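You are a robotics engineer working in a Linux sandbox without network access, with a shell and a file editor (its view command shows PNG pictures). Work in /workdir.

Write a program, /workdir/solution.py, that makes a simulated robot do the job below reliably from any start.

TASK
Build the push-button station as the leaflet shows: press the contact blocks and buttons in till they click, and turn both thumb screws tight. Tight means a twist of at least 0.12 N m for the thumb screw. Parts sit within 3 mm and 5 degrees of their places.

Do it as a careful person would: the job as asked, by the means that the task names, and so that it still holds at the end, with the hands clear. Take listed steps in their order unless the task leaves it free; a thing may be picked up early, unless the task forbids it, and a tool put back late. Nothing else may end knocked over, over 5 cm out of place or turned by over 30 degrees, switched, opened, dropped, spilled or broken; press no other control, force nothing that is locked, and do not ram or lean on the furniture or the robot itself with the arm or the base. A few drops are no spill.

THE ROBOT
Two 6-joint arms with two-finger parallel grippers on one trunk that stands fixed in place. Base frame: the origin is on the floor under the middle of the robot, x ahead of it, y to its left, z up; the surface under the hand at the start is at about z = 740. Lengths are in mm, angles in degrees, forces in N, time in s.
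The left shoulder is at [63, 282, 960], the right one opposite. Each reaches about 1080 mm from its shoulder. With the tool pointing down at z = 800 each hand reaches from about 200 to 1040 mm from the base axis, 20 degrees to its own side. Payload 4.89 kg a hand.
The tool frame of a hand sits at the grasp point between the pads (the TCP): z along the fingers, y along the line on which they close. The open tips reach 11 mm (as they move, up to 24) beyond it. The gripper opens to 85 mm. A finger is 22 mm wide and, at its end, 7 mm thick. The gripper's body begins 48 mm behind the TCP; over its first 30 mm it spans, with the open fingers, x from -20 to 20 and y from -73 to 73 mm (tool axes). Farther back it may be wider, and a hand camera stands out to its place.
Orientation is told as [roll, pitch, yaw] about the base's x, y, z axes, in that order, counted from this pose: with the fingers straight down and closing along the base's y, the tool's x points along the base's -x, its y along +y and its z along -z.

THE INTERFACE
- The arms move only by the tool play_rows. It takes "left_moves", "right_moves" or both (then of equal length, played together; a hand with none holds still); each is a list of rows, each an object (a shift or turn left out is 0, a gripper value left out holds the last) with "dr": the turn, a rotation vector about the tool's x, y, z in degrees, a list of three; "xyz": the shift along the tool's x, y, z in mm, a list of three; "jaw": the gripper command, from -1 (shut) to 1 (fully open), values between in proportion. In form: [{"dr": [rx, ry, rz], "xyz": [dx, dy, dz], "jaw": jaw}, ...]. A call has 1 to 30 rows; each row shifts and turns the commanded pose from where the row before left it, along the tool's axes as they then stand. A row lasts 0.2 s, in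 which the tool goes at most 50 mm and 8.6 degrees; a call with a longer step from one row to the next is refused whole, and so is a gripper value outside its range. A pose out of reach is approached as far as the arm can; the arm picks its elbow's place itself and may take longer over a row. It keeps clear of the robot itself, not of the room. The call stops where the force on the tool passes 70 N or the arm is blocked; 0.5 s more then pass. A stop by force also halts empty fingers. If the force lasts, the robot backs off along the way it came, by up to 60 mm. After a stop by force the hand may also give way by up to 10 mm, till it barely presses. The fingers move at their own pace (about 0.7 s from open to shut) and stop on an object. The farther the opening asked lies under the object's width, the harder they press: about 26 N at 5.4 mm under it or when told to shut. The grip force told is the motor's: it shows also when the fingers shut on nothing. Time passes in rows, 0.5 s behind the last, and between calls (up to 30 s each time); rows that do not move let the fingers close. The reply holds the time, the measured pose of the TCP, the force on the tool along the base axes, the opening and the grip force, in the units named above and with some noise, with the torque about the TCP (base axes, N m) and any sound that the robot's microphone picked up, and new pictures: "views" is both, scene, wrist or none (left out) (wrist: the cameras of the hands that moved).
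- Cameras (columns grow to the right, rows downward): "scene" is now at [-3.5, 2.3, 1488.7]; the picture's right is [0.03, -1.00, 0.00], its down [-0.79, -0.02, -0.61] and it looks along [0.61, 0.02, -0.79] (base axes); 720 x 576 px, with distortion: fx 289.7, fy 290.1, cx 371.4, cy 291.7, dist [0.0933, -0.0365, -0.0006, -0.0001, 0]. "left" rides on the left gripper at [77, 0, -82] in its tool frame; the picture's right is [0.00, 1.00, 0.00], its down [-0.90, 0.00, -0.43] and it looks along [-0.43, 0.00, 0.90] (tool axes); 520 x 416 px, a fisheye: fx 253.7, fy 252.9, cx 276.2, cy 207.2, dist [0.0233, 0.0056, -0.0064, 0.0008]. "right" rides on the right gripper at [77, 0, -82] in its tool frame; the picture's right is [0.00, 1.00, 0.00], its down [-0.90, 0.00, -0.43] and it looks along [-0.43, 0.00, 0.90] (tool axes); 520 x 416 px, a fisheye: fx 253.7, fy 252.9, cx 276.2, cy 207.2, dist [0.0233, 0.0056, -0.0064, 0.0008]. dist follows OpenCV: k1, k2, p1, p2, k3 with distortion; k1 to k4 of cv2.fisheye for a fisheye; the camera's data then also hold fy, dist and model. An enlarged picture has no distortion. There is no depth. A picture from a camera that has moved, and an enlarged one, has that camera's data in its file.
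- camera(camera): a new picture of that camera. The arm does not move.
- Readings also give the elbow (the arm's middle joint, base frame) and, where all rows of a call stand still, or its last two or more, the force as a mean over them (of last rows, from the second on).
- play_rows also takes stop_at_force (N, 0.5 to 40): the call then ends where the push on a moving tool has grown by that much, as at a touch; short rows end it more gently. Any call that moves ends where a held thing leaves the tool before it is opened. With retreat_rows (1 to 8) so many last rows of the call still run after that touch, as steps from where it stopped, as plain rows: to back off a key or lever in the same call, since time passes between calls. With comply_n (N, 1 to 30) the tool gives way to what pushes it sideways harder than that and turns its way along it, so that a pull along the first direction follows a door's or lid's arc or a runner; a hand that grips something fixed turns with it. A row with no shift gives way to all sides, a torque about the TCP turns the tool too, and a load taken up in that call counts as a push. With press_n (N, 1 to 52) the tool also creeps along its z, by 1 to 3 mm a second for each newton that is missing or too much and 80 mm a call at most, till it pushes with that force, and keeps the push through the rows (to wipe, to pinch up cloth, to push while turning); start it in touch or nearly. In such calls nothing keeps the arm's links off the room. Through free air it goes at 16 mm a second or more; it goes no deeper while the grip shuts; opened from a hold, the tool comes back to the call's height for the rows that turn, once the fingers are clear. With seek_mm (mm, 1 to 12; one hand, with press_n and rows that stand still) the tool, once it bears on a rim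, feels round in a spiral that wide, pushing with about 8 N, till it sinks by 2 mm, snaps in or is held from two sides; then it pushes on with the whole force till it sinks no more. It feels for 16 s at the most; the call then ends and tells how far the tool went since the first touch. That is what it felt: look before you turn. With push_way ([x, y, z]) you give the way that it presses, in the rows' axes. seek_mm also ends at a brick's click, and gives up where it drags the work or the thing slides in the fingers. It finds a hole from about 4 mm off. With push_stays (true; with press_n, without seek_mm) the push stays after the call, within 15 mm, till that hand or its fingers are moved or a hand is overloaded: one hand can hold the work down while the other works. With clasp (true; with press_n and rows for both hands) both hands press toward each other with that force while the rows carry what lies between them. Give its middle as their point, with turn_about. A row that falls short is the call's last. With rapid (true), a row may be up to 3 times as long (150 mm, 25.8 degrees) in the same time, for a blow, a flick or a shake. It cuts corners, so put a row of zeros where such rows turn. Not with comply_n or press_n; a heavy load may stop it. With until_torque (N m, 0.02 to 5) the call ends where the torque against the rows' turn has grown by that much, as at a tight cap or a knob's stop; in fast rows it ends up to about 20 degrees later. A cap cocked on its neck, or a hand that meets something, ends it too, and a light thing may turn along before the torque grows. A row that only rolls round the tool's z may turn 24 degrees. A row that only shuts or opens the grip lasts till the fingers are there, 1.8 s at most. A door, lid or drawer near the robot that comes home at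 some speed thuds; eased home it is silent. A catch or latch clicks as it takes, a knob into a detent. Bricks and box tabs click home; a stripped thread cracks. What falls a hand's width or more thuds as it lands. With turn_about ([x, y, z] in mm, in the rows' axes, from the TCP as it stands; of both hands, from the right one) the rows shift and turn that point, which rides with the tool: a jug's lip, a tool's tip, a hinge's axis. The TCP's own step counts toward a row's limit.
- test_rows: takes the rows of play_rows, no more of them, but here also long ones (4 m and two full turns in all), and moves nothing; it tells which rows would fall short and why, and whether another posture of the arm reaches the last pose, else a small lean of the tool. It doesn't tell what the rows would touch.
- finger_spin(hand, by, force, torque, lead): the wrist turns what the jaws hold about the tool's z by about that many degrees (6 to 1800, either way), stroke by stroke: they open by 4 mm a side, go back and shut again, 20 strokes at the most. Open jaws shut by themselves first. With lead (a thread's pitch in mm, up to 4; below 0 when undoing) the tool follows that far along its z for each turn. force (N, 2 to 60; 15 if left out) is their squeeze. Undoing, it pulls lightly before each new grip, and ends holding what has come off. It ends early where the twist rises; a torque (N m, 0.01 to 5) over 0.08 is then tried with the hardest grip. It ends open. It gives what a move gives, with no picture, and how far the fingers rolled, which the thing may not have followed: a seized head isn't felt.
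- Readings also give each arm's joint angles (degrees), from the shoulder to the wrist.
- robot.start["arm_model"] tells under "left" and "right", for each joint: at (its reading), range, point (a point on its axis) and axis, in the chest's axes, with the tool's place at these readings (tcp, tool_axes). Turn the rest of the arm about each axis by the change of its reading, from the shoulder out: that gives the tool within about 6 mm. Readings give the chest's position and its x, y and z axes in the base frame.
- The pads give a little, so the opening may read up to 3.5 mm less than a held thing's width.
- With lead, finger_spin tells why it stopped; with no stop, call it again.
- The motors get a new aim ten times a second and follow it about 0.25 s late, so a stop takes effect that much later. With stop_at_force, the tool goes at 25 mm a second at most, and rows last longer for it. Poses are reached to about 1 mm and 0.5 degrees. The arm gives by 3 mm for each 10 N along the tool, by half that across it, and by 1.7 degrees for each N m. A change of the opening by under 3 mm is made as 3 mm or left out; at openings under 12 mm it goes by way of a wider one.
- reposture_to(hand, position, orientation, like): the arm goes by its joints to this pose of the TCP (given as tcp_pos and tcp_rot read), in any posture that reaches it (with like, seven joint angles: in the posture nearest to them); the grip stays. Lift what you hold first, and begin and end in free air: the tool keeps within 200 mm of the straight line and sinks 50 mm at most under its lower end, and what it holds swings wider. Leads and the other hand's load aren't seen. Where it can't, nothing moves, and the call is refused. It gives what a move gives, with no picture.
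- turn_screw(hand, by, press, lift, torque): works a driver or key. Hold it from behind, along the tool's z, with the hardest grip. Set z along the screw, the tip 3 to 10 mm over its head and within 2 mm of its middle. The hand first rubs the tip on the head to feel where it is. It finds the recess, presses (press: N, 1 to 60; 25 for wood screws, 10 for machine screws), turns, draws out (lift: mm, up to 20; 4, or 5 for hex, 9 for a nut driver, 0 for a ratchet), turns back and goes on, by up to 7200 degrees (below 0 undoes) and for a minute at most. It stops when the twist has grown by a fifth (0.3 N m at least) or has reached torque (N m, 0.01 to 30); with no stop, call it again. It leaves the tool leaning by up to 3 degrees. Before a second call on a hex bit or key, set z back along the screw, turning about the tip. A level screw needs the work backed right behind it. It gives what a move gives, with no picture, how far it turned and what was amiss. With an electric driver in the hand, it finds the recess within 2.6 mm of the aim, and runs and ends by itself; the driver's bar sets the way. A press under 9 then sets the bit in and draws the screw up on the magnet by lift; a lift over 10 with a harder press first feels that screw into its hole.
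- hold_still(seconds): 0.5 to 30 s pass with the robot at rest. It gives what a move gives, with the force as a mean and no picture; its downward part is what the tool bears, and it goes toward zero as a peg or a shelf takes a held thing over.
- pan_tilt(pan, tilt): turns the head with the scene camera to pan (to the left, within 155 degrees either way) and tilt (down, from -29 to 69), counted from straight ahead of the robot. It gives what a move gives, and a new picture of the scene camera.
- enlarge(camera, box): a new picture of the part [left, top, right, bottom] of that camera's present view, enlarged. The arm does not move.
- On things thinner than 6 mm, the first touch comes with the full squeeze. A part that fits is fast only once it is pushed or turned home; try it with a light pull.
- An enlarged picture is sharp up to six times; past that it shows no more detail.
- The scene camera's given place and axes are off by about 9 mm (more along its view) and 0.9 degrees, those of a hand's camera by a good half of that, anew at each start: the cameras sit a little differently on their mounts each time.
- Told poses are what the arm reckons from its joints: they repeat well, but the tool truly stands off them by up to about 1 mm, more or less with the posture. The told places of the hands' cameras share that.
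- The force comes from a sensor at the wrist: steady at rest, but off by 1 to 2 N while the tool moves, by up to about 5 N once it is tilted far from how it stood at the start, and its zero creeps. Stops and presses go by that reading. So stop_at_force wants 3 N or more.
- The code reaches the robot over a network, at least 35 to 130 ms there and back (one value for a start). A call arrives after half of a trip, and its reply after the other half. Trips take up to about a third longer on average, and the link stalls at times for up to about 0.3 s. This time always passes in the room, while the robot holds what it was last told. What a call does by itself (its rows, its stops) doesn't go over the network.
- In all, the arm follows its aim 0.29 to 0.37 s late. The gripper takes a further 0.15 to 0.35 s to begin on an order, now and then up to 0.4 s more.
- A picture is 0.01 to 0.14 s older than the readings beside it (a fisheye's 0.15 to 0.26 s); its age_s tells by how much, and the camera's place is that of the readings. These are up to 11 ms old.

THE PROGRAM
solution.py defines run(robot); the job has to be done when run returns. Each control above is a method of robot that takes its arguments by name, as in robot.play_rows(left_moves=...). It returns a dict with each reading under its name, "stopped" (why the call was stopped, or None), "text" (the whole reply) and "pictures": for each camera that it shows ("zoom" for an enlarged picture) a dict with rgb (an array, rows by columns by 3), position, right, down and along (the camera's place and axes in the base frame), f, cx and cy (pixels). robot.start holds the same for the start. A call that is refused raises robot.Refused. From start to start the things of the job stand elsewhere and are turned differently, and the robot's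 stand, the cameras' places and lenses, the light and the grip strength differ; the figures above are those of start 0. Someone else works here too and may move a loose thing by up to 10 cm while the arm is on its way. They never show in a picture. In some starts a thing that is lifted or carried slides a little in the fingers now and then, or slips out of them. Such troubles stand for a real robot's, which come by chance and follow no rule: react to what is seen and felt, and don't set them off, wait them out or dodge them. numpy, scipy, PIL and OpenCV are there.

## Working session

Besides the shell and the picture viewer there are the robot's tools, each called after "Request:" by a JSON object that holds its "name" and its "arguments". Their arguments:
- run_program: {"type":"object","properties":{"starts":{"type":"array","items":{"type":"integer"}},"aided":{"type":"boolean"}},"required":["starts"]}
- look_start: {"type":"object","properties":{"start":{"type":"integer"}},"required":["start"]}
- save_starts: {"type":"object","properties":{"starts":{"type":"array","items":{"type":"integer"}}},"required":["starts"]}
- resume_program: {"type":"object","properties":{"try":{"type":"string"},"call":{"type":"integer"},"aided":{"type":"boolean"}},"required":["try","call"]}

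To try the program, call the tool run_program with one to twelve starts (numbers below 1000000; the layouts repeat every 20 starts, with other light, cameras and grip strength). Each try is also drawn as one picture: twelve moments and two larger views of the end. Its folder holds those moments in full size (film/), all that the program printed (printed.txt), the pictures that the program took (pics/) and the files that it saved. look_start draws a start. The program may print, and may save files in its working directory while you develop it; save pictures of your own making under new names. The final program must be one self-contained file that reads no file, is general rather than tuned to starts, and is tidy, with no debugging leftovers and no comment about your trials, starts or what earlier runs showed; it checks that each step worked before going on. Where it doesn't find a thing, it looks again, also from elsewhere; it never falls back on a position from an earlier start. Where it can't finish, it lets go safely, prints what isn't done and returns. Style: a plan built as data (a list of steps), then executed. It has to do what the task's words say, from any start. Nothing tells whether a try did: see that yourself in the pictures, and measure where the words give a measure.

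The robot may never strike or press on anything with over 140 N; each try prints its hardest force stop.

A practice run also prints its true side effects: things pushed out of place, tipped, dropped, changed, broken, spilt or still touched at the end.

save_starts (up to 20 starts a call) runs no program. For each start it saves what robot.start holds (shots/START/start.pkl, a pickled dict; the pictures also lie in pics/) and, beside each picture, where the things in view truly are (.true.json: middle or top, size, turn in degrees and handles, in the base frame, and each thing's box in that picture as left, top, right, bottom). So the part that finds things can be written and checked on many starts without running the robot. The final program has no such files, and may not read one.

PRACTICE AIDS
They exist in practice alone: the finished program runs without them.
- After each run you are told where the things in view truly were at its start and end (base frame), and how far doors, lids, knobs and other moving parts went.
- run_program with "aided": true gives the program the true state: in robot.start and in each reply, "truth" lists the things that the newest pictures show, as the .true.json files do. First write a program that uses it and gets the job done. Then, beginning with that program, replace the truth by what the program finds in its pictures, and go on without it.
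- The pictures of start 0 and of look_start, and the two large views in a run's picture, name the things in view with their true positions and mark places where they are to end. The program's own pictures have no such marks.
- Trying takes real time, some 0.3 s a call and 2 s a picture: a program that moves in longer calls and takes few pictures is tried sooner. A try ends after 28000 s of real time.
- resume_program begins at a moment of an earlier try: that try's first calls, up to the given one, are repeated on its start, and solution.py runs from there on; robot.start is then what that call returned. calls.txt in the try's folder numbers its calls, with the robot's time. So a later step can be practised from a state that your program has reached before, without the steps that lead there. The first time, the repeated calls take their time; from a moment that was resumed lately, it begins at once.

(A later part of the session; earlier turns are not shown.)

```bash
cd /workdir; cat > show_truth.py <<'EOF'
import json, pickle, numpy as np
from PIL import Image
for s in range(20):
    st = pickle.load(open(f'shots/{s}/start.pkl','rb'))
    t = json.load(open(f'shots/{s}/pics/000_scene.true.json'))['things']
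    print('---', s, st['left_tcp_pos'], st['left_tcp_rot'], st['right_tcp_pos'], st['right_tcp_rot'], st['head pan, tilt'], st['chest position'])
    for a in t:
        print('   ', a['name'], a['centre'], a['size'], a['yaw'], a['tilt'], a['foot_top_z'])
ims=[Image.open(f'shots/{s}/pics/000_scene.png').crop((180,110,600,400)) for s in range(20)]
for k in range(2):
    W=Image.new('RGB',(420*4,290*3))
    for i,im in enumerate(ims[k*10:k*10+10]):
        W.paste(im,((i%4)*420,(i//4)*290))
    W.save(f'pics/ov{k}.png')
EOF
python3 show_truth.py
```

```text
--- 0 [668.2, 297.6, 1079.6] [0.0, 0.0, 0.0] [513.2, -227.1, 1082.1] [-0.1, -0.1, 0.0] [1.6, 52.4] [0.1, 0.1, 959.8]
    station base [569.0, 43.0, 762.0] [247.0, 58.0, 44.0] 98.0 0 [740.0, 783.0]
    station lid [722.0, -23.0, 753.0] [230.0, 58.0, 26.0] 63.0 0 [740.0, 766.0]
    contact block [398.0, 67.0, 747.0] [14.0, 32.0, 28.0] 76.0 90 [740.0, 754.0]
    push button [483.0, 2.0, 756.0] [30.0, 30.0, 33.0] 165.0 0 [740.0, 773.0]
    contact block [390.0, 140.0, 747.0] [14.0, 32.0, 28.0] 94.0 90 [740.0, 754.0]
    push button [593.0, -217.0, 756.0] [30.0, 30.0, 33.0] -136.0 0 [740.0, 773.0]
    contact block [532.0, 277.0, 747.0] [14.0, 32.0, 28.0] -151.0 90 [740.0, 754.0]
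    push button [699.0, -268.0, 756.0] [30.0, 30.0, 33.0] 133.0 0 [740.0, 773.0]
    contact block [444.0, 257.0, 747.0] [14.0, 32.0, 28.0] 6.0 90 [740.0, 754.0]
    mushroom button [450.0, -248.0, 762.0] [40.0, 40.0, 44.0] -17.0 0 [740.0, 784.0]
    thumb screw [769.0, 222.0, 759.0] [18.0, 18.0, 30.0] 100.0 0 [744.0, 774.0]
    thumb screw [777.0, 173.0, 759.0] [18.0, 18.0, 30.0] 100.0 0 [744.0, 774.0]
    screw stand [773.0, 198.0, 750.0] [90.0, 40.0, 20.0] -80.0 0 [740.0, 760.0]
    stick box [440.0, -525.0, 754.0] [46.0, 75.0, 28.0] -90.0 0 [740.0, 768.0]
--- 1 [560.5, 280.9, 1026.7] [0.0, -0.1, 0.0] [611.6, -171.3, 1003.3] [0.1, 0.1, 0.1] [4.3, 54.4] [0.0, -0.1, 960.1]
    station base [478.0, 136.0, 762.0] [247.0, 58.0, 44.0] -160.0 0 [740.0, 783.0]
    station lid [641.0, -153.0, 753.0] [230.0, 58.0, 26.0] -117.0 0 [740.0, 766.0]
    contact block [489.0, -52.0, 747.0] [14.0, 32.0, 28.0] -70.0 90 [740.0, 754.0]
    push button [409.0, -199.0, 756.0] [30.0, 30.0, 33.0] 112.0 0 [740.0, 773.0]
    contact block [602.0, 319.0, 747.0] [14.0, 32.0, 28.0] 107.0 90 [740.0, 754.0]
    push button [403.0, -106.0, 756.0] [30.0, 30.0, 33.0] 141.0 0 [740.0, 773.0]
    contact block [479.0, 267.0, 747.0] [14.0, 32.0, 28.0] 2.0 90 [740.0, 754.0]
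    push button [554.0, 21.0, 756.0] [30.0, 30.0, 33.0] -174.0 0 [740.0, 773.0]
    contact block [435.0, 317.0, 747.0] [14.0, 32.0, 28.0] -99.0 90 [740.0, 754.0]
    mushroom button [503.0, -115.0, 762.0] [40.0, 40.0, 44.0] -72.0 0 [740.0, 784.0]
    thumb screw [713.0, 219.0, 759.0] [18.0, 18.0, 30.0] 68.0 0 [744.0, 774.0]
    thumb screw [694.0, 172.0, 759.0] [18.0, 18.0, 30.0] 68.0 0 [744.0, 774.0]
    screw stand [703.0, 196.0, 750.0] [90.0, 40.0, 20.0] -112.0 0 [740.0, 760.0]
    leaflet [864.0, -47.0, 873.0] [420.0, 193.0, 265.0] -92.0 0 [740.0, 1005.0]
    shipping label [613.0, -530.0, 815.0] [60.0, 90.0, 0.0] -90.0 0 [814.0, 816.0]
    label feeder [651.0, -530.0, 777.0] [120.0, 118.0, 75.0] -90.0 0 [740.0, 815.0]
--- 2 [534.8, 167.3, 1049.0] [0.0, 0.0, 0.0] [667.9, -261.8, 1080.4] [0.0, 0.0, 0.0] [6.7, 48.7] [0.1, 0.0, 960.0]
    station base [525.0, 35.0, 762.0] [247.0, 58.0, 44.0] -91.0 0 [740.0, 783.0]
    station lid [400.0, -60.0, 753.0] [230.0, 58.0, 26.0] 115.0 0 [740.0, 766.0]
    contact block [646.0, 74.0, 747.0] [14.0, 32.0, 28.0] -105.0 90 [740.0, 754.0]
    push button [612.0, -20.0, 756.0] [30.0, 30.0, 33.0] 147.0 0 [740.0, 773.0]
    contact block [540.0, 389.0, 747.0] [14.0, 32.0, 28.0] -59.0 90 [740.0, 754.0]
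    push button [491.0, -336.0, 756.0] [30.0, 30.0, 33.0] 139.0 0 [740.0, 773.0]
    contact block [622.0, 150.0, 747.0] [14.0, 32.0, 28.0] -65.0 90 [740.0, 754.0]
    push button [523.0, -258.0, 756.0] [30.0, 30.0, 33.0] 81.0 0 [740.0, 773.0]
    contact block [528.0, 246.0, 747.0] [14.0, 32.0, 28.0] -27.0 90 [740.0, 754.0]
    mushroom button [344.0, -311.0, 762.0] [40.0, 40.0, 44.0] -146.0 0 [740.0, 784.0]
    thumb screw [655.0, 334.0, 759.0] [18.0, 18.0, 30.0] 58.0 0 [744.0, 774.0]
    thumb screw [629.0, 291.0, 759.0] [18.0, 18.0, 30.0] 58.0 0 [744.0, 774.0]
    screw stand [642.0, 313.0, 750.0] [90.0, 40.0, 20.0] -122.0 0 [740.0, 760.0]
    shipping label [613.0, -530.0, 815.0] [60.0, 90.0, 0.0] -90.0 0 [814.0, 816.0]
    leaflet [843.0, -2.0, 873.0] [420.0, 193.0, 265.0] -84.0 0 [740.0, 1005.0]
    label feeder [651.0, -530.0, 777.0] [120.0, 118.0, 75.0] -90.0 0 [740.0, 815.0]
--- 3 [599.1, 60.9, 1028.7] [0.0, 0.1, 0.0] [533.1, -360.0, 1081.8] [0.0, 0.0, 0.0] [-7.3, 51.7] [-0.1, 0.1, 960.1]
    station base [601.0, -58.0, 762.0] [247.0, 58.0, 44.0] -174.0 0 [740.0, 783.0]
    station lid [642.0, -261.0, 753.0] [230.0, 58.0, 26.0] 164.0 0 [740.0, 766.0]
    contact block [482.0, 332.0, 747.0] [14.0, 32.0, 28.0] -107.0 90 [740.0, 754.0]
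    push button [417.0, -201.0, 756.0] [30.0, 30.0, 33.0] -40.0 0 [740.0, 773.0]
    contact block [661.0, 173.0, 747.0] [14.0, 32.0, 28.0] 52.0 90 [740.0, 754.0]
    push button [418.0, -106.0, 756.0] [30.0, 30.0, 33.0] 174.0 0 [740.0, 773.0]
    contact block [482.0, 116.0, 747.0] [14.0, 32.0, 28.0] -173.0 90 [740.0, 754.0]
    push button [431.0, -52.0, 756.0] [30.0, 30.0, 33.0] 83.0 0 [740.0, 773.0]
    contact block [735.0, 93.0, 747.0] [14.0, 32.0, 28.0] -104.0 90 [740.0, 754.0]
    mushroom button [395.0, -394.0, 762.0] [40.0, 40.0, 44.0] 27.0 0 [740.0, 784.0]
    thumb screw [644.0, 95.0, 759.0] [18.0, 18.0, 30.0] 119.0 0 [744.0, 774.0]
    thumb screw [668.0, 51.0, 759.0] [18.0, 18.0, 30.0] 119.0 0 [744.0, 774.0]
    screw stand [656.0, 73.0, 750.0] [90.0, 40.0, 20.0] -61.0 0 [740.0, 760.0]
    leaflet [910.0, -26.0, 873.0] [420.0, 193.0, 265.0] -88.0 0 [740.0, 1005.0]
    shipping label [663.0, -630.0, 815.0] [60.0, 90.0, 0.0] -90.0 0 [814.0, 816.0]
    stick box [440.0, -575.0, 754.0] [46.0, 75.0, 28.0] -90.0 0 [740.0, 768.0]
--- 4 [586.6, 305.1, 998.2] [0.0, 0.0, 0.0] [517.0, -216.2, 1073.3] [0.0, 0.0, 0.0] [5.9, 52.0] [0.1, -0.0, 960.0]
    station base [582.0, 70.0, 762.0] [247.0, 58.0, 44.0] -92.0 0 [740.0, 783.0]
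    station lid [742.0, 202.0, 753.0] [230.0, 58.0, 26.0] -86.0 0 [740.0, 766.0]
    contact block [672.0, -9.0, 747.0] [14.0, 32.0, 28.0] -91.0 90 [740.0, 754.0]
    push button [540.0, -203.0, 756.0] [30.0, 30.0, 33.0] 111.0 0 [740.0, 773.0]
    contact block [501.0, 337.0, 747.0] [14.0, 32.0, 28.0] -37.0 90 [740.0, 754.0]
    push button [499.0, 26.0, 756.0] [30.0, 30.0, 33.0] -150.0 0 [740.0, 773.0]
    contact block [399.0, 238.0, 747.0] [14.0, 32.0, 28.0] 37.0 90 [740.0, 754.0]
    push button [671.0, -248.0, 756.0] [30.0, 30.0, 33.0] 82.0 0 [740.0, 773.0]
    contact block [664.0, 308.0, 747.0] [14.0, 32.0, 28.0] -87.0 90 [740.0, 754.0]
    mushroom button [550.0, -141.0, 762.0] [40.0, 40.0, 44.0] -98.0 0 [740.0, 784.0]
    thumb screw [604.0, 295.0, 759.0] [18.0, 18.0, 30.0] 74.0 0 [744.0, 774.0]
    thumb screw [590.0, 247.0, 759.0] [18.0, 18.0, 30.0] 74.0 0 [744.0, 774.0]
    screw stand [597.0, 271.0, 750.0] [90.0, 40.0, 20.0] -106.0 0 [740.0, 760.0]
    stick box [440.0, -425.0, 754.0] [46.0, 75.0, 28.0] -90.0 0 [740.0, 768.0]
    shipping label [663.0, -480.0, 815.0] [60.0, 90.0, 0.0] -90.0 0 [814.0, 816.0]
    wrist camera [553.0, -470.0, 758.0] [44.0, 44.0, 36.0] -86.0 0 [740.0, 776.0]
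--- 5 [702.9, 253.9, 993.8] [0.2, -0.1, 0.2] [649.5, -412.3, 988.9] [0.0, 0.0, 0.0] [-7.9, 57.1] [0.1, 0.1, 960.1]
    station base [458.0, 19.0, 762.0] [247.0, 58.0, 44.0] -88.0 0 [740.0, 783.0]
    station lid [584.0, 50.0, 753.0] [230.0, 58.0, 26.0] -112.0 0 [740.0, 766.0]
    contact block [371.0, 144.0, 747.0] [14.0, 32.0, 28.0] -65.0 90 [740.0, 754.0]
    push button [490.0, -276.0, 756.0] [30.0, 30.0, 33.0] 74.0 0 [740.0, 773.0]
    contact block [623.0, 258.0, 747.0] [14.0, 32.0, 28.0] 31.0 90 [740.0, 754.0]
    push button [384.0, -432.0, 756.0] [30.0, 30.0, 33.0] 136.0 0 [740.0, 773.0]
    contact block [355.0, 74.0, 747.0] [14.0, 32.0, 28.0] 83.0 90 [740.0, 754.0]
    push button [380.0, 8.0, 756.0] [30.0, 30.0, 33.0] -43.0 0 [740.0, 773.0]
    contact block [343.0, 316.0, 747.0] [14.0, 32.0, 28.0] 63.0 90 [740.0, 754.0]
    mushroom button [406.0, -142.0, 762.0] [40.0, 40.0, 44.0] -1.0 0 [740.0, 784.0]
    thumb screw [510.0, 305.0, 759.0] [18.0, 18.0, 30.0] 114.0 0 [744.0, 774.0]
    thumb screw [531.0, 260.0, 759.0] [18.0, 18.0, 30.0] 114.0 0 [744.0, 774.0]
    leaflet [787.0, 100.0, 873.0] [420.0, 193.0, 265.0] -91.0 0 [740.0, 1005.0]
    shipping label [563.0, -580.0, 815.0] [60.0, 90.0, 0.0] -90.0 0 [814.0, 816.0]
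    label feeder [601.0, -580.0, 777.0] [120.0, 118.0, 75.0] -90.0 0 [740.0, 815.0]
    screw stand [521.0, 283.0, 750.0] [90.0, 40.0, 20.0] -66.0 0 [740.0, 760.0]
--- 6 [560.9, -11.1, 1043.4] [0.1, -0.1, 0.0] [454.4, -466.2, 1058.0] [0.0, -0.1, 0.2] [-9.6, 50.1] [-0.0, 0.1, 960.1]
    station base [708.0, -278.0, 762.0] [247.0, 58.0, 44.0] 174.0 0 [740.0, 783.0]
    station lid [701.0, -93.0, 753.0] [230.0, 58.0, 26.0] 83.0 0 [740.0, 766.0]
    contact block [548.0, 12.0, 747.0] [14.0, 32.0, 28.0] 73.0 90 [740.0, 754.0]
    push button [465.0, -146.0, 756.0] [30.0, 30.0, 33.0] -95.0 0 [740.0, 773.0]
    contact block [513.0, 271.0, 747.0] [14.0, 32.0, 28.0] 109.0 90 [740.0, 754.0]
    push button [658.0, -366.0, 756.0] [30.0, 30.0, 33.0] -116.0 0 [740.0, 773.0]
    contact block [686.0, 79.0, 747.0] [14.0, 32.0, 28.0] 61.0 90 [740.0, 754.0]
    push button [584.0, -88.0, 756.0] [30.0, 30.0, 33.0] -96.0 0 [740.0, 773.0]
    contact block [590.0, 304.0, 747.0] [14.0, 32.0, 28.0] -13.0 90 [740.0, 754.0]
    mushroom button [544.0, -425.0, 762.0] [40.0, 40.0, 44.0] 109.0 0 [740.0, 784.0]
    thumb screw [724.0, 216.0, 759.0] [18.0, 18.0, 30.0] 91.0 0 [744.0, 774.0]
    thumb screw [724.0, 166.0, 759.0] [18.0, 18.0, 30.0] 91.0 0 [744.0, 774.0]
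    stick box [490.0, -525.0, 754.0] [46.0, 75.0, 28.0] -90.0 0 [740.0, 768.0]
    sensor box [490.0, -618.0, 758.0] [52.0, 85.0, 36.0] -90.0 0 [740.0, 776.0]
    wrist camera [603.0, -570.0, 758.0] [44.0, 44.0, 36.0] -86.0 0 [740.0, 776.0]
    shipping label [713.0, -580.0, 815.0] [60.0, 90.0, 0.0] -90.0 0 [814.0, 816.0]
--- 7 [527.4, 188.4, 1052.7] [-0.1, 0.0, 0.1] [606.1, -200.7, 1023.3] [0.0, 0.0, 0.0] [0.4, 57.4] [-0.1, 0.1, 959.9]
    station base [430.0, 265.0, 762.0] [247.0, 58.0, 44.0] -107.0 0 [740.0, 783.0]
    station lid [621.0, 68.0, 753.0] [230.0, 58.0, 26.0] -85.0 0 [740.0, 766.0]
    contact block [703.0, 316.0, 747.0] [14.0, 32.0, 28.0] 73.0 90 [740.0, 754.0]
    push button [534.0, -379.0, 756.0] [30.0, 30.0, 33.0] 22.0 0 [740.0, 773.0]
    contact block [619.0, 285.0, 747.0] [14.0, 32.0, 28.0] 82.0 90 [740.0, 754.0]
    push button [419.0, -51.0, 756.0] [30.0, 30.0, 33.0] -8.0 0 [740.0, 773.0]
    contact block [296.0, 44.0, 747.0] [14.0, 32.0, 28.0] 131.0 90 [740.0, 754.0]
    push button [303.0, 177.0, 756.0] [30.0, 30.0, 33.0] 52.0 0 [740.0, 773.0]
    contact block [318.0, 237.0, 747.0] [14.0, 32.0, 28.0] 94.0 90 [740.0, 754.0]
    mushroom button [456.0, -132.0, 762.0] [40.0, 40.0, 44.0] -128.0 0 [740.0, 784.0]
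    thumb screw [555.0, 338.0, 759.0] [18.0, 18.0, 30.0] 86.0 0 [744.0, 774.0]
    thumb screw [552.0, 288.0, 759.0] [18.0, 18.0, 30.0] 86.0 0 [744.0, 774.0]
    screw stand [554.0, 313.0, 750.0] [90.0, 40.0, 20.0] -94.0 0 [740.0, 760.0]
    leaflet [800.0, -1.0, 873.0] [420.0, 193.0, 265.0] -90.0 0 [740.0, 1005.0]
    shipping label [563.0, -530.0, 815.0] [60.0, 90.0, 0.0] -90.0 0 [814.0, 816.0]
    label feeder [601.0, -530.0, 777.0] [120.0, 118.0, 75.0] -90.0 0 [740.0, 815.0]
--- 8 [548.7, 113.1, 1068.3] [0.0, 0.0, 0.0] [669.3, -408.4, 1009.7] [0.0, 0.0, 0.0] [-0.1, 57.0] [-0.0, -0.0, 960.0]
    station base [447.0, 61.0, 762.0] [247.0, 58.0, 44.0] 85.0 0 [740.0, 783.0]
    station lid [565.0, -8.0, 753.0] [230.0, 58.0, 26.0] 91.0 0 [740.0, 766.0]
    contact block [648.0, 169.0, 747.0] [14.0, 32.0, 28.0] -44.0 90 [740.0, 754.0]
    push button [373.0, -248.0, 756.0] [30.0, 30.0, 33.0] -46.0 0 [740.0, 773.0]
    contact block [498.0, 366.0, 747.0] [14.0, 32.0, 28.0] -75.0 90 [740.0, 754.0]
    push button [534.0, -382.0, 756.0] [30.0, 30.0, 33.0] -82.0 0 [740.0, 773.0]
    contact block [326.0, 192.0, 747.0] [14.0, 32.0, 28.0] 0.0 90 [740.0, 754.0]
    push button [328.0, -65.0, 756.0] [30.0, 30.0, 33.0] -38.0 0 [740.0, 773.0]
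    contact block [597.0, 241.0, 747.0] [14.0, 32.0, 28.0] -134.0 90 [740.0, 754.0]
    mushroom button [574.0, -290.0, 762.0] [40.0, 40.0, 44.0] -68.0 0 [740.0, 784.0]
    thumb screw [525.0, 294.0, 759.0] [18.0, 18.0, 30.0] 71.0 0 [744.0, 774.0]
    thumb screw [509.0, 246.0, 759.0] [18.0, 18.0, 30.0] 71.0 0 [744.0, 774.0]
    shipping label [563.0, -580.0, 815.0] [60.0, 90.0, 0.0] -90.0 0 [814.0, 816.0]
    label feeder [601.0, -580.0, 777.0] [120.0, 118.0, 75.0] -90.0 0 [740.0, 815.0]
    leaflet [803.0, 49.0, 873.0] [420.0, 193.0, 265.0] -89.0 0 [740.0, 1005.0]
    screw stand [517.0, 270.0, 750.0] [90.0, 40.0, 20.0] -109.0 0 [740.0, 760.0]
--- 9 [693.0, 277.0, 1026.1] [-0.1, 0.0, 0.1] [658.6, -288.8, 1071.3] [0.0, 0.0, 0.0] [0.1, 55.6] [-0.1, -0.0, 960.0]
    station base [437.0, -8.0, 762.0] [247.0, 58.0, 44.0] -80.0 0 [740.0, 783.0]
    station lid [629.0, 99.0, 753.0] [230.0, 58.0, 26.0] 78.0 0 [740.0, 766.0]
    contact block [533.0, 185.0, 747.0] [14.0, 32.0, 28.0] -56.0 90 [740.0, 754.0]
    push button [525.0, -16.0, 756.0] [30.0, 30.0, 33.0] 131.0 0 [740.0, 773.0]
    contact block [541.0, 54.0, 747.0] [14.0, 32.0, 28.0] 95.0 90 [740.0, 754.0]
    push button [621.0, -98.0, 756.0] [30.0, 30.0, 33.0] -50.0 0 [740.0, 773.0]
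    contact block [468.0, 296.0, 747.0] [14.0, 32.0, 28.0] -161.0 90 [740.0, 754.0]
    push button [365.0, -302.0, 756.0] [30.0, 30.0, 33.0] -111.0 0 [740.0, 773.0]
    contact block [391.0, 269.0, 747.0] [14.0, 32.0, 28.0] 90.0 90 [740.0, 754.0]
    mushroom button [433.0, -209.0, 762.0] [40.0, 40.0, 44.0] 147.0 0 [740.0, 784.0]
    thumb screw [525.0, 317.0, 759.0] [18.0, 18.0, 30.0] 93.0 0 [744.0, 774.0]
    thumb screw [527.0, 267.0, 759.0] [18.0, 18.0, 30.0] 93.0 0 [744.0, 774.0]
    leaflet [840.0, 171.0, 873.0] [420.0, 193.0, 265.0] -98.0 0 [740.0, 1005.0]
    shipping label [613.0, -480.0, 815.0] [60.0, 90.0, 0.0] -90.0 0 [814.0, 816.0]
    screw stand [526.0, 292.0, 750.0] [90.0, 40.0, 20.0] -87.0 0 [740.0, 760.0]
    label feeder [651.0, -480.0, 777.0] [120.0, 118.0, 75.0] -90.0 0 [740.0, 815.0]
--- 10 [609.1, 155.1, 997.3] [0.0, 0.0, 0.1] [607.4, -335.0, 996.2] [0.0, 0.0, 0.0] [3.0, 55.7] [-0.0, -0.0, 959.9]
    station base [351.0, -14.0, 762.0] [247.0, 58.0, 44.0] -87.0 0 [740.0, 783.0]
    station lid [599.0, 8.0, 753.0] [230.0, 58.0, 26.0] 74.0 0 [740.0, 766.0]
    contact block [438.0, 270.0, 747.0] [14.0, 32.0, 28.0] -151.0 90 [740.0, 754.0]
    push button [495.0, -241.0, 756.0] [30.0, 30.0, 33.0] -7.0 0 [740.0, 773.0]
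    contact block [746.0, 320.0, 747.0] [14.0, 32.0, 28.0] -75.0 90 [740.0, 754.0]
    push button [467.0, -118.0, 756.0] [30.0, 30.0, 33.0] -108.0 0 [740.0, 773.0]
    contact block [420.0, 169.0, 747.0] [14.0, 32.0, 28.0] 133.0 90 [740.0, 754.0]
    push button [619.0, -223.0, 756.0] [30.0, 30.0, 33.0] -125.0 0 [740.0, 773.0]
    contact block [571.0, 376.0, 747.0] [14.0, 32.0, 28.0] 74.0 90 [740.0, 754.0]
    mushroom button [449.0, 3.0, 762.0] [40.0, 40.0, 44.0] -30.0 0 [740.0, 784.0]
    thumb screw [533.0, 257.0, 759.0] [18.0, 18.0, 30.0] 113.0 0 [744.0, 774.0]
    thumb screw [553.0, 211.0, 759.0] [18.0, 18.0, 30.0] 113.0 0 [744.0, 774.0]
    screw stand [543.0, 234.0, 750.0] [90.0, 40.0, 20.0] -67.0 0 [740.0, 760.0]
    leaflet [813.0, 57.0, 873.0] [420.0, 193.0, 265.0] -85.0 0 [740.0, 1005.0]
    shipping label [613.0, -580.0, 815.0] [60.0, 90.0, 0.0] -90.0 0 [814.0, 816.0]
    label feeder [651.0, -580.0, 777.0] [120.0, 118.0, 75.0] -90.0 0 [740.0, 815.0]
--- 11 [593.5, 335.1, 1013.3] [-0.1, 0.0, 0.0] [543.1, -246.0, 1094.3] [0.0, 0.0, 0.0] [-1.1, 53.7] [0.1, 0.0, 960.1]
    station base [448.0, 86.0, 762.0] [247.0, 58.0, 44.0] -85.0 0 [740.0, 783.0]
    station lid [656.0, -83.0, 753.0] [230.0, 58.0, 26.0] -72.0 0 [740.0, 766.0]
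    contact block [506.0, 265.0, 747.0] [14.0, 32.0, 28.0] -168.0 90 [740.0, 754.0]
    push button [543.0, -70.0, 756.0] [30.0, 30.0, 33.0] 147.0 0 [740.0, 773.0]
    contact block [602.0, 91.0, 747.0] [14.0, 32.0, 28.0] -86.0 90 [740.0, 754.0]
    push button [392.0, -132.0, 756.0] [30.0, 30.0, 33.0] -43.0 0 [740.0, 773.0]
    contact block [450.0, 335.0, 747.0] [14.0, 32.0, 28.0] -97.0 90 [740.0, 754.0]
    push button [394.0, -372.0, 756.0] [30.0, 30.0, 33.0] 120.0 0 [740.0, 773.0]
    contact block [648.0, 245.0, 747.0] [14.0, 32.0, 28.0] -94.0 90 [740.0, 754.0]
    mushroom button [409.0, -264.0, 762.0] [40.0, 40.0, 44.0] -121.0 0 [740.0, 784.0]
    thumb screw [638.0, 350.0, 759.0] [18.0, 18.0, 30.0] 114.0 0 [744.0, 774.0]
    thumb screw [659.0, 304.0, 759.0] [18.0, 18.0, 30.0] 114.0 0 [744.0, 774.0]
    screw stand [648.0, 327.0, 750.0] [90.0, 40.0, 20.0] -66.0 0 [740.0, 760.0]
    shipping label [663.0, -530.0, 815.0] [60.0, 90.0, 0.0] -90.0 0 [814.0, 816.0]
    stick box [440.0, -475.0, 754.0] [46.0, 75.0, 28.0] -90.0 0 [740.0, 768.0]
    wrist camera [553.0, -520.0, 758.0] [44.0, 44.0, 36.0] -86.0 0 [740.0, 776.0]
--- 12 [667.5, 443.1, 1015.1] [0.0, 0.0, 0.0] [529.6, -183.4, 1019.1] [0.0, 0.0, 0.0] [-0.4, 51.7] [-0.2, -0.0, 959.8]
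    station base [596.0, 116.0, 762.0] [247.0, 58.0, 44.0] -79.0 0 [740.0, 783.0]
    station lid [702.0, 38.0, 753.0] [230.0, 58.0, 26.0] 91.0 0 [740.0, 766.0]
    contact block [471.0, 11.0, 747.0] [14.0, 32.0, 28.0] -134.0 90 [740.0, 754.0]
    push button [495.0, 180.0, 756.0] [30.0, 30.0, 33.0] -13.0 0 [740.0, 773.0]
    contact block [510.0, 301.0, 747.0] [14.0, 32.0, 28.0] -34.0 90 [740.0, 754.0]
    push button [498.0, -115.0, 756.0] [30.0, 30.0, 33.0] -171.0 0 [740.0, 773.0]
    contact block [445.0, 124.0, 747.0] [14.0, 32.0, 28.0] 38.0 90 [740.0, 754.0]
    push button [411.0, -232.0, 756.0] [30.0, 30.0, 33.0] -6.0 0 [740.0, 773.0]
    contact block [454.0, 302.0, 747.0] [14.0, 32.0, 28.0] 103.0 90 [740.0, 754.0]
    mushroom button [540.0, -212.0, 762.0] [40.0, 40.0, 44.0] -8.0 0 [740.0, 784.0]
    thumb screw [576.0, 357.0, 759.0] [18.0, 18.0, 30.0] 104.0 0 [744.0, 774.0]
    thumb screw [588.0, 309.0, 759.0] [18.0, 18.0, 30.0] 104.0 0 [744.0, 774.0]
    screw stand [582.0, 333.0, 750.0] [90.0, 40.0, 20.0] -76.0 0 [740.0, 760.0]
    stick box [440.0, -425.0, 754.0] [46.0, 75.0, 28.0] -90.0 0 [740.0, 768.0]
    shipping label [663.0, -480.0, 815.0] [60.0, 90.0, 0.0] -90.0 0 [814.0, 816.0]
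    wrist camera [553.0, -470.0, 758.0] [44.0, 44.0, 36.0] -86.0 0 [740.0, 776.0]
--- 13 [535.6, 166.1, 1000.0] [0.0, -0.2, -0.1] [570.6, -325.5, 1075.6] [0.0, 0.0, 0.0] [2.8, 52.3] [0.1, 0.2, 960.1]
    station base [599.0, 39.0, 762.0] [247.0, 58.0, 44.0] 77.0 0 [740.0, 783.0]
    station lid [721.0, 131.0, 753.0] [230.0, 58.0, 26.0] -83.0 0 [740.0, 766.0]
    contact block [736.0, 341.0, 747.0] [14.0, 32.0, 28.0] 127.0 90 [740.0, 754.0]
    push button [732.0, -69.0, 756.0] [30.0, 30.0, 33.0] 166.0 0 [740.0, 773.0]
    contact block [394.0, 422.0, 747.0] [14.0, 32.0, 28.0] -9.0 90 [740.0, 754.0]
    push button [485.0, -152.0, 756.0] [30.0, 30.0, 33.0] -7.0 0 [740.0, 773.0]
    contact block [537.0, 223.0, 747.0] [14.0, 32.0, 28.0] 173.0 90 [740.0, 754.0]
    push button [653.0, -172.0, 756.0] [30.0, 30.0, 33.0] 2.0 0 [740.0, 773.0]
    contact block [529.0, 338.0, 747.0] [14.0, 32.0, 28.0] -9.0 90 [740.0, 754.0]
    mushroom button [520.0, -301.0, 762.0] [40.0, 40.0, 44.0] -125.0 0 [740.0, 784.0]
    thumb screw [631.0, 350.0, 759.0] [18.0, 18.0, 30.0] 84.0 0 [744.0, 774.0]
    thumb screw [626.0, 301.0, 759.0] [18.0, 18.0, 30.0] 84.0 0 [744.0, 774.0]
    screw stand [629.0, 325.0, 750.0] [90.0, 40.0, 20.0] -96.0 0 [740.0, 760.0]
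    shipping label [663.0, -480.0, 815.0] [60.0, 90.0, 0.0] -90.0 0 [814.0, 816.0]
    wrist camera [553.0, -470.0, 758.0] [44.0, 44.0, 36.0] -86.0 0 [740.0, 776.0]
    stick box [440.0, -425.0, 754.0] [46.0, 75.0, 28.0] -90.0 0 [740.0, 768.0]
--- 14 [575.8, 275.4, 1082.6] [0.0, 0.0, 0.0] [619.1, -236.2, 1096.0] [0.0, 0.0, 0.0] [6.4, 56.3] [0.0, 0.2, 959.9]
    station base [507.0, 60.0, 762.0] [247.0, 58.0, 44.0] -102.0 0 [740.0, 783.0]
    station lid [636.0, 46.0, 753.0] [230.0, 58.0, 26.0] -90.0 0 [740.0, 766.0]
    contact block [480.0, 285.0, 747.0] [14.0, 32.0, 28.0] -64.0 90 [740.0, 754.0]
    push button [381.0, -158.0, 756.0] [30.0, 30.0, 33.0] -76.0 0 [740.0, 773.0]
    contact block [339.0, 442.0, 747.0] [14.0, 32.0, 28.0] 172.0 90 [740.0, 754.0]
    push button [549.0, -141.0, 756.0] [30.0, 30.0, 33.0] -127.0 0 [740.0, 773.0]
    contact block [465.0, 348.0, 747.0] [14.0, 32.0, 28.0] 63.0 90 [740.0, 754.0]
    push button [376.0, 19.0, 756.0] [30.0, 30.0, 33.0] 13.0 0 [740.0, 773.0]
    contact block [311.0, 208.0, 747.0] [14.0, 32.0, 28.0] 163.0 90 [740.0, 754.0]
    mushroom button [397.0, -267.0, 762.0] [40.0, 40.0, 44.0] -32.0 0 [740.0, 784.0]
    thumb screw [632.0, 360.0, 759.0] [18.0, 18.0, 30.0] 104.0 0 [744.0, 774.0]
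    thumb screw [644.0, 312.0, 759.0] [18.0, 18.0, 30.0] 104.0 0 [744.0, 774.0]
    screw stand [638.0, 336.0, 750.0] [90.0, 40.0, 20.0] -76.0 0 [740.0, 760.0]
    shipping label [563.0, -480.0, 815.0] [60.0, 90.0, 0.0] -90.0 0 [814.0, 816.0]
    label feeder [601.0, -480.0, 777.0] [120.0, 118.0, 75.0] -90.0 0 [740.0, 815.0]
    leaflet [795.0, 47.0, 873.0] [420.0, 193.0, 265.0] -95.0 0 [740.0, 1005.0]
--- 15 [556.5, 66.3, 1088.8] [0.0, 0.0, 0.0] [460.1, -424.6, 1063.0] [-0.1, -0.1, -0.1] [-0.7, 60.6] [-0.0, 0.0, 959.9]
    station base [308.0, -69.0, 762.0] [247.0, 58.0, 44.0] -82.0 0 [740.0, 783.0]
    station lid [549.0, -13.0, 753.0] [230.0, 58.0, 26.0] -79.0 0 [740.0, 766.0]
    contact block [405.0, 164.0, 747.0] [14.0, 32.0, 28.0] 127.0 90 [740.0, 754.0]
    push button [356.0, -317.0, 756.0] [30.0, 30.0, 33.0] 176.0 0 [740.0, 773.0]
    contact block [608.0, 257.0, 747.0] [14.0, 32.0, 28.0] 165.0 90 [740.0, 754.0]
    push button [407.0, -91.0, 756.0] [30.0, 30.0, 33.0] -118.0 0 [740.0, 773.0]
    contact block [328.0, 101.0, 747.0] [14.0, 32.0, 28.0] 121.0 90 [740.0, 754.0]
    push button [489.0, -382.0, 756.0] [30.0, 30.0, 33.0] -15.0 0 [740.0, 773.0]
    contact block [254.0, 178.0, 747.0] [14.0, 32.0, 28.0] -3.0 90 [740.0, 754.0]
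    mushroom button [354.0, -247.0, 762.0] [40.0, 40.0, 44.0] 141.0 0 [740.0, 784.0]
    thumb screw [436.0, 299.0, 759.0] [18.0, 18.0, 30.0] 76.0 0 [744.0, 774.0]
    thumb screw [425.0, 251.0, 759.0] [18.0, 18.0, 30.0] 76.0 0 [744.0, 774.0]
    shipping label [513.0, -580.0, 815.0] [60.0, 90.0, 0.0] -90.0 0 [814.0, 816.0]
    label feeder [551.0, -580.0, 777.0] [120.0, 118.0, 75.0] -90.0 0 [740.0, 815.0]
    wrist camera [403.0, -570.0, 758.0] [44.0, 44.0, 36.0] -86.0 0 [740.0, 776.0]
    leaflet [771.0, -21.0, 873.0] [420.0, 193.0, 265.0] -89.0 0 [740.0, 1005.0]
--- 16 [611.2, 193.8, 999.6] [0.0, 0.0, 0.0] [626.5, -326.2, 994.4] [0.0, 0.0, 0.0] [-1.3, 54.4] [0.1, -0.0, 959.9]
    station base [514.0, 26.0, 762.0] [247.0, 58.0, 44.0] -88.0 0 [740.0, 783.0]
    station lid [656.0, -8.0, 753.0] [230.0, 58.0, 26.0] -98.0 0 [740.0, 766.0]
    contact block [675.0, 251.0, 747.0] [14.0, 32.0, 28.0] -117.0 90 [740.0, 754.0]
    push button [511.0, -367.0, 756.0] [30.0, 30.0, 33.0] 117.0 0 [740.0, 773.0]
    contact block [607.0, 197.0, 747.0] [14.0, 32.0, 28.0] -174.0 90 [740.0, 754.0]
    push button [604.0, -260.0, 756.0] [30.0, 30.0, 33.0] 123.0 0 [740.0, 773.0]
    contact block [401.0, 235.0, 747.0] [14.0, 32.0, 28.0] -60.0 90 [740.0, 754.0]
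    push button [430.0, 55.0, 756.0] [30.0, 30.0, 33.0] 43.0 0 [740.0, 773.0]
    contact block [375.0, 110.0, 747.0] [14.0, 32.0, 28.0] -91.0 90 [740.0, 754.0]
    mushroom button [391.0, -135.0, 762.0] [40.0, 40.0, 44.0] -77.0 0 [740.0, 784.0]
    thumb screw [516.0, 255.0, 759.0] [18.0, 18.0, 30.0] 98.0 0 [744.0, 774.0]
    thumb screw [522.0, 205.0, 759.0] [18.0, 18.0, 30.0] 98.0 0 [744.0, 774.0]
    screw stand [519.0, 230.0, 750.0] [90.0, 40.0, 20.0] -82.0 0 [740.0, 760.0]
    shipping label [613.0, -530.0, 815.0] [60.0, 90.0, 0.0] -90.0 0 [814.0, 816.0]
    label feeder [651.0, -530.0, 777.0] [120.0, 118.0, 75.0] -90.0 0 [740.0, 815.0]
    wrist camera [503.0, -520.0, 758.0] [44.0, 44.0, 36.0] -86.0 0 [740.0, 776.0]
--- 17 [715.7, 367.8, 1016.3] [0.0, 0.0, 0.0] [585.1, -181.1, 1089.9] [0.0, 0.0, 0.0] [6.0, 55.7] [-0.1, 0.1, 960.1]
    station base [512.0, 38.0, 762.0] [247.0, 58.0, 44.0] -93.0 0 [740.0, 783.0]
    station lid [635.0, -9.0, 753.0] [230.0, 58.0, 26.0] -107.0 0 [740.0, 766.0]
    contact block [417.0, -46.0, 747.0] [14.0, 32.0, 28.0] 147.0 90 [740.0, 754.0]
    push button [459.0, -335.0, 756.0] [30.0, 30.0, 33.0] -44.0 0 [740.0, 773.0]
    contact block [446.0, 295.0, 747.0] [14.0, 32.0, 28.0] -127.0 90 [740.0, 754.0]
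    push button [481.0, -222.0, 756.0] [30.0, 30.0, 33.0] -51.0 0 [740.0, 773.0]
    contact block [380.0, 368.0, 747.0] [14.0, 32.0, 28.0] -3.0 90 [740.0, 754.0]
    push button [422.0, -259.0, 756.0] [30.0, 30.0, 33.0] -160.0 0 [740.0, 773.0]
    contact block [565.0, 402.0, 747.0] [14.0, 32.0, 28.0] -49.0 90 [740.0, 754.0]
    mushroom button [337.0, 81.0, 762.0] [40.0, 40.0, 44.0] -160.0 0 [740.0, 784.0]
    thumb screw [619.0, 284.0, 759.0] [18.0, 18.0, 30.0] 88.0 0 [744.0, 774.0]
    thumb screw [618.0, 234.0, 759.0] [18.0, 18.0, 30.0] 88.0 0 [744.0, 774.0]
    screw stand [618.0, 259.0, 750.0] [90.0, 40.0, 20.0] -92.0 0 [740.0, 760.0]
    leaflet [863.0, 81.0, 873.0] [420.0, 193.0, 265.0] -88.0 0 [740.0, 1005.0]
    shipping label [613.0, -530.0, 815.0] [60.0, 90.0, 0.0] -90.0 0 [814.0, 816.0]
--- 18 [559.6, -34.2, 1052.4] [0.1, 0.0, 0.0] [431.0, -566.6, 1092.7] [-0.1, 0.0, 0.1] [-10.0, 53.7] [-0.1, -0.0, 960.1]
    station base [422.0, -171.0, 762.0] [247.0, 58.0, 44.0] 91.0 0 [740.0, 783.0]
    station lid [527.0, 28.0, 753.0] [230.0, 58.0, 26.0] 173.0 0 [740.0, 766.0]
    contact block [639.0, 233.0, 747.0] [14.0, 32.0, 28.0] -131.0 90 [740.0, 754.0]
    push button [530.0, -360.0, 756.0] [30.0, 30.0, 33.0] -8.0 0 [740.0, 773.0]
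    contact block [734.0, 263.0, 747.0] [14.0, 32.0, 28.0] 71.0 90 [740.0, 754.0]
    push button [527.0, -424.0, 756.0] [30.0, 30.0, 33.0] -11.0 0 [740.0, 773.0]
    contact block [506.0, -71.0, 747.0] [14.0, 32.0, 28.0] 173.0 90 [740.0, 754.0]
    push button [509.0, -212.0, 756.0] [30.0, 30.0, 33.0] 3.0 0 [740.0, 773.0]
    contact block [520.0, 268.0, 747.0] [14.0, 32.0, 28.0] 120.0 90 [740.0, 754.0]
    mushroom button [617.0, -417.0, 762.0] [40.0, 40.0, 44.0] 170.0 0 [740.0, 784.0]
    thumb screw [726.0, 156.0, 759.0] [18.0, 18.0, 30.0] 89.0 0 [744.0, 774.0]
    thumb screw [725.0, 106.0, 759.0] [18.0, 18.0, 30.0] 89.0 0 [744.0, 774.0]
    sensor box [490.0, -618.0, 758.0] [52.0, 85.0, 36.0] -90.0 0 [740.0, 776.0]
    stick box [490.0, -525.0, 754.0] [46.0, 75.0, 28.0] -90.0 0 [740.0, 768.0]
    wrist camera [603.0, -570.0, 758.0] [44.0, 44.0, 36.0] -86.0 0 [740.0, 776.0]
    screw stand [726.0, 131.0, 750.0] [90.0, 40.0, 20.0] -91.0 0 [740.0, 760.0]
--- 19 [653.1, 240.5, 1053.9] [0.0, 0.0, 0.0] [564.1, -356.6, 1086.4] [0.0, 0.0, 0.1] [-2.8, 60.1] [0.1, 0.0, 959.9]
    station base [370.0, -55.0, 762.0] [247.0, 58.0, 44.0] -173.0 0 [740.0, 783.0]
    station lid [512.0, 110.0, 753.0] [230.0, 58.0, 26.0] 168.0 0 [740.0, 766.0]
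    contact block [359.0, 36.0, 747.0] [14.0, 32.0, 28.0] -15.0 90 [740.0, 754.0]
    push button [340.0, -243.0, 756.0] [30.0, 30.0, 33.0] 55.0 0 [740.0, 773.0]
    contact block [482.0, 204.0, 747.0] [14.0, 32.0, 28.0] 104.0 90 [740.0, 754.0]
    push button [568.0, -231.0, 756.0] [30.0, 30.0, 33.0] 50.0 0 [740.0, 773.0]
    contact block [443.0, 292.0, 747.0] [14.0, 32.0, 28.0] -151.0 90 [740.0, 754.0]
    push button [492.0, -143.0, 756.0] [30.0, 30.0, 33.0] 51.0 0 [740.0, 773.0]
    contact block [342.0, 161.0, 747.0] [14.0, 32.0, 28.0] 152.0 90 [740.0, 754.0]
    mushroom button [447.0, -215.0, 762.0] [40.0, 40.0, 44.0] -140.0 0 [740.0, 784.0]
    thumb screw [514.0, 310.0, 759.0] [18.0, 18.0, 30.0] 93.0 0 [744.0, 774.0]
    thumb screw [516.0, 260.0, 759.0] [18.0, 18.0, 30.0] 93.0 0 [744.0, 774.0]
    shipping label [513.0, -530.0, 815.0] [60.0, 90.0, 0.0] -90.0 0 [814.0, 816.0]
    screw stand [515.0, 285.0, 750.0] [90.0, 40.0, 20.0] -87.0 0 [740.0, 760.0]
    label feeder [551.0, -530.0, 777.0] [120.0, 118.0, 75.0] -90.0 0 [740.0, 815.0]
    leaflet [763.0, -24.0, 873.0] [420.0, 193.0, 265.0] -87.0 0 [740.0, 1005.0]
```

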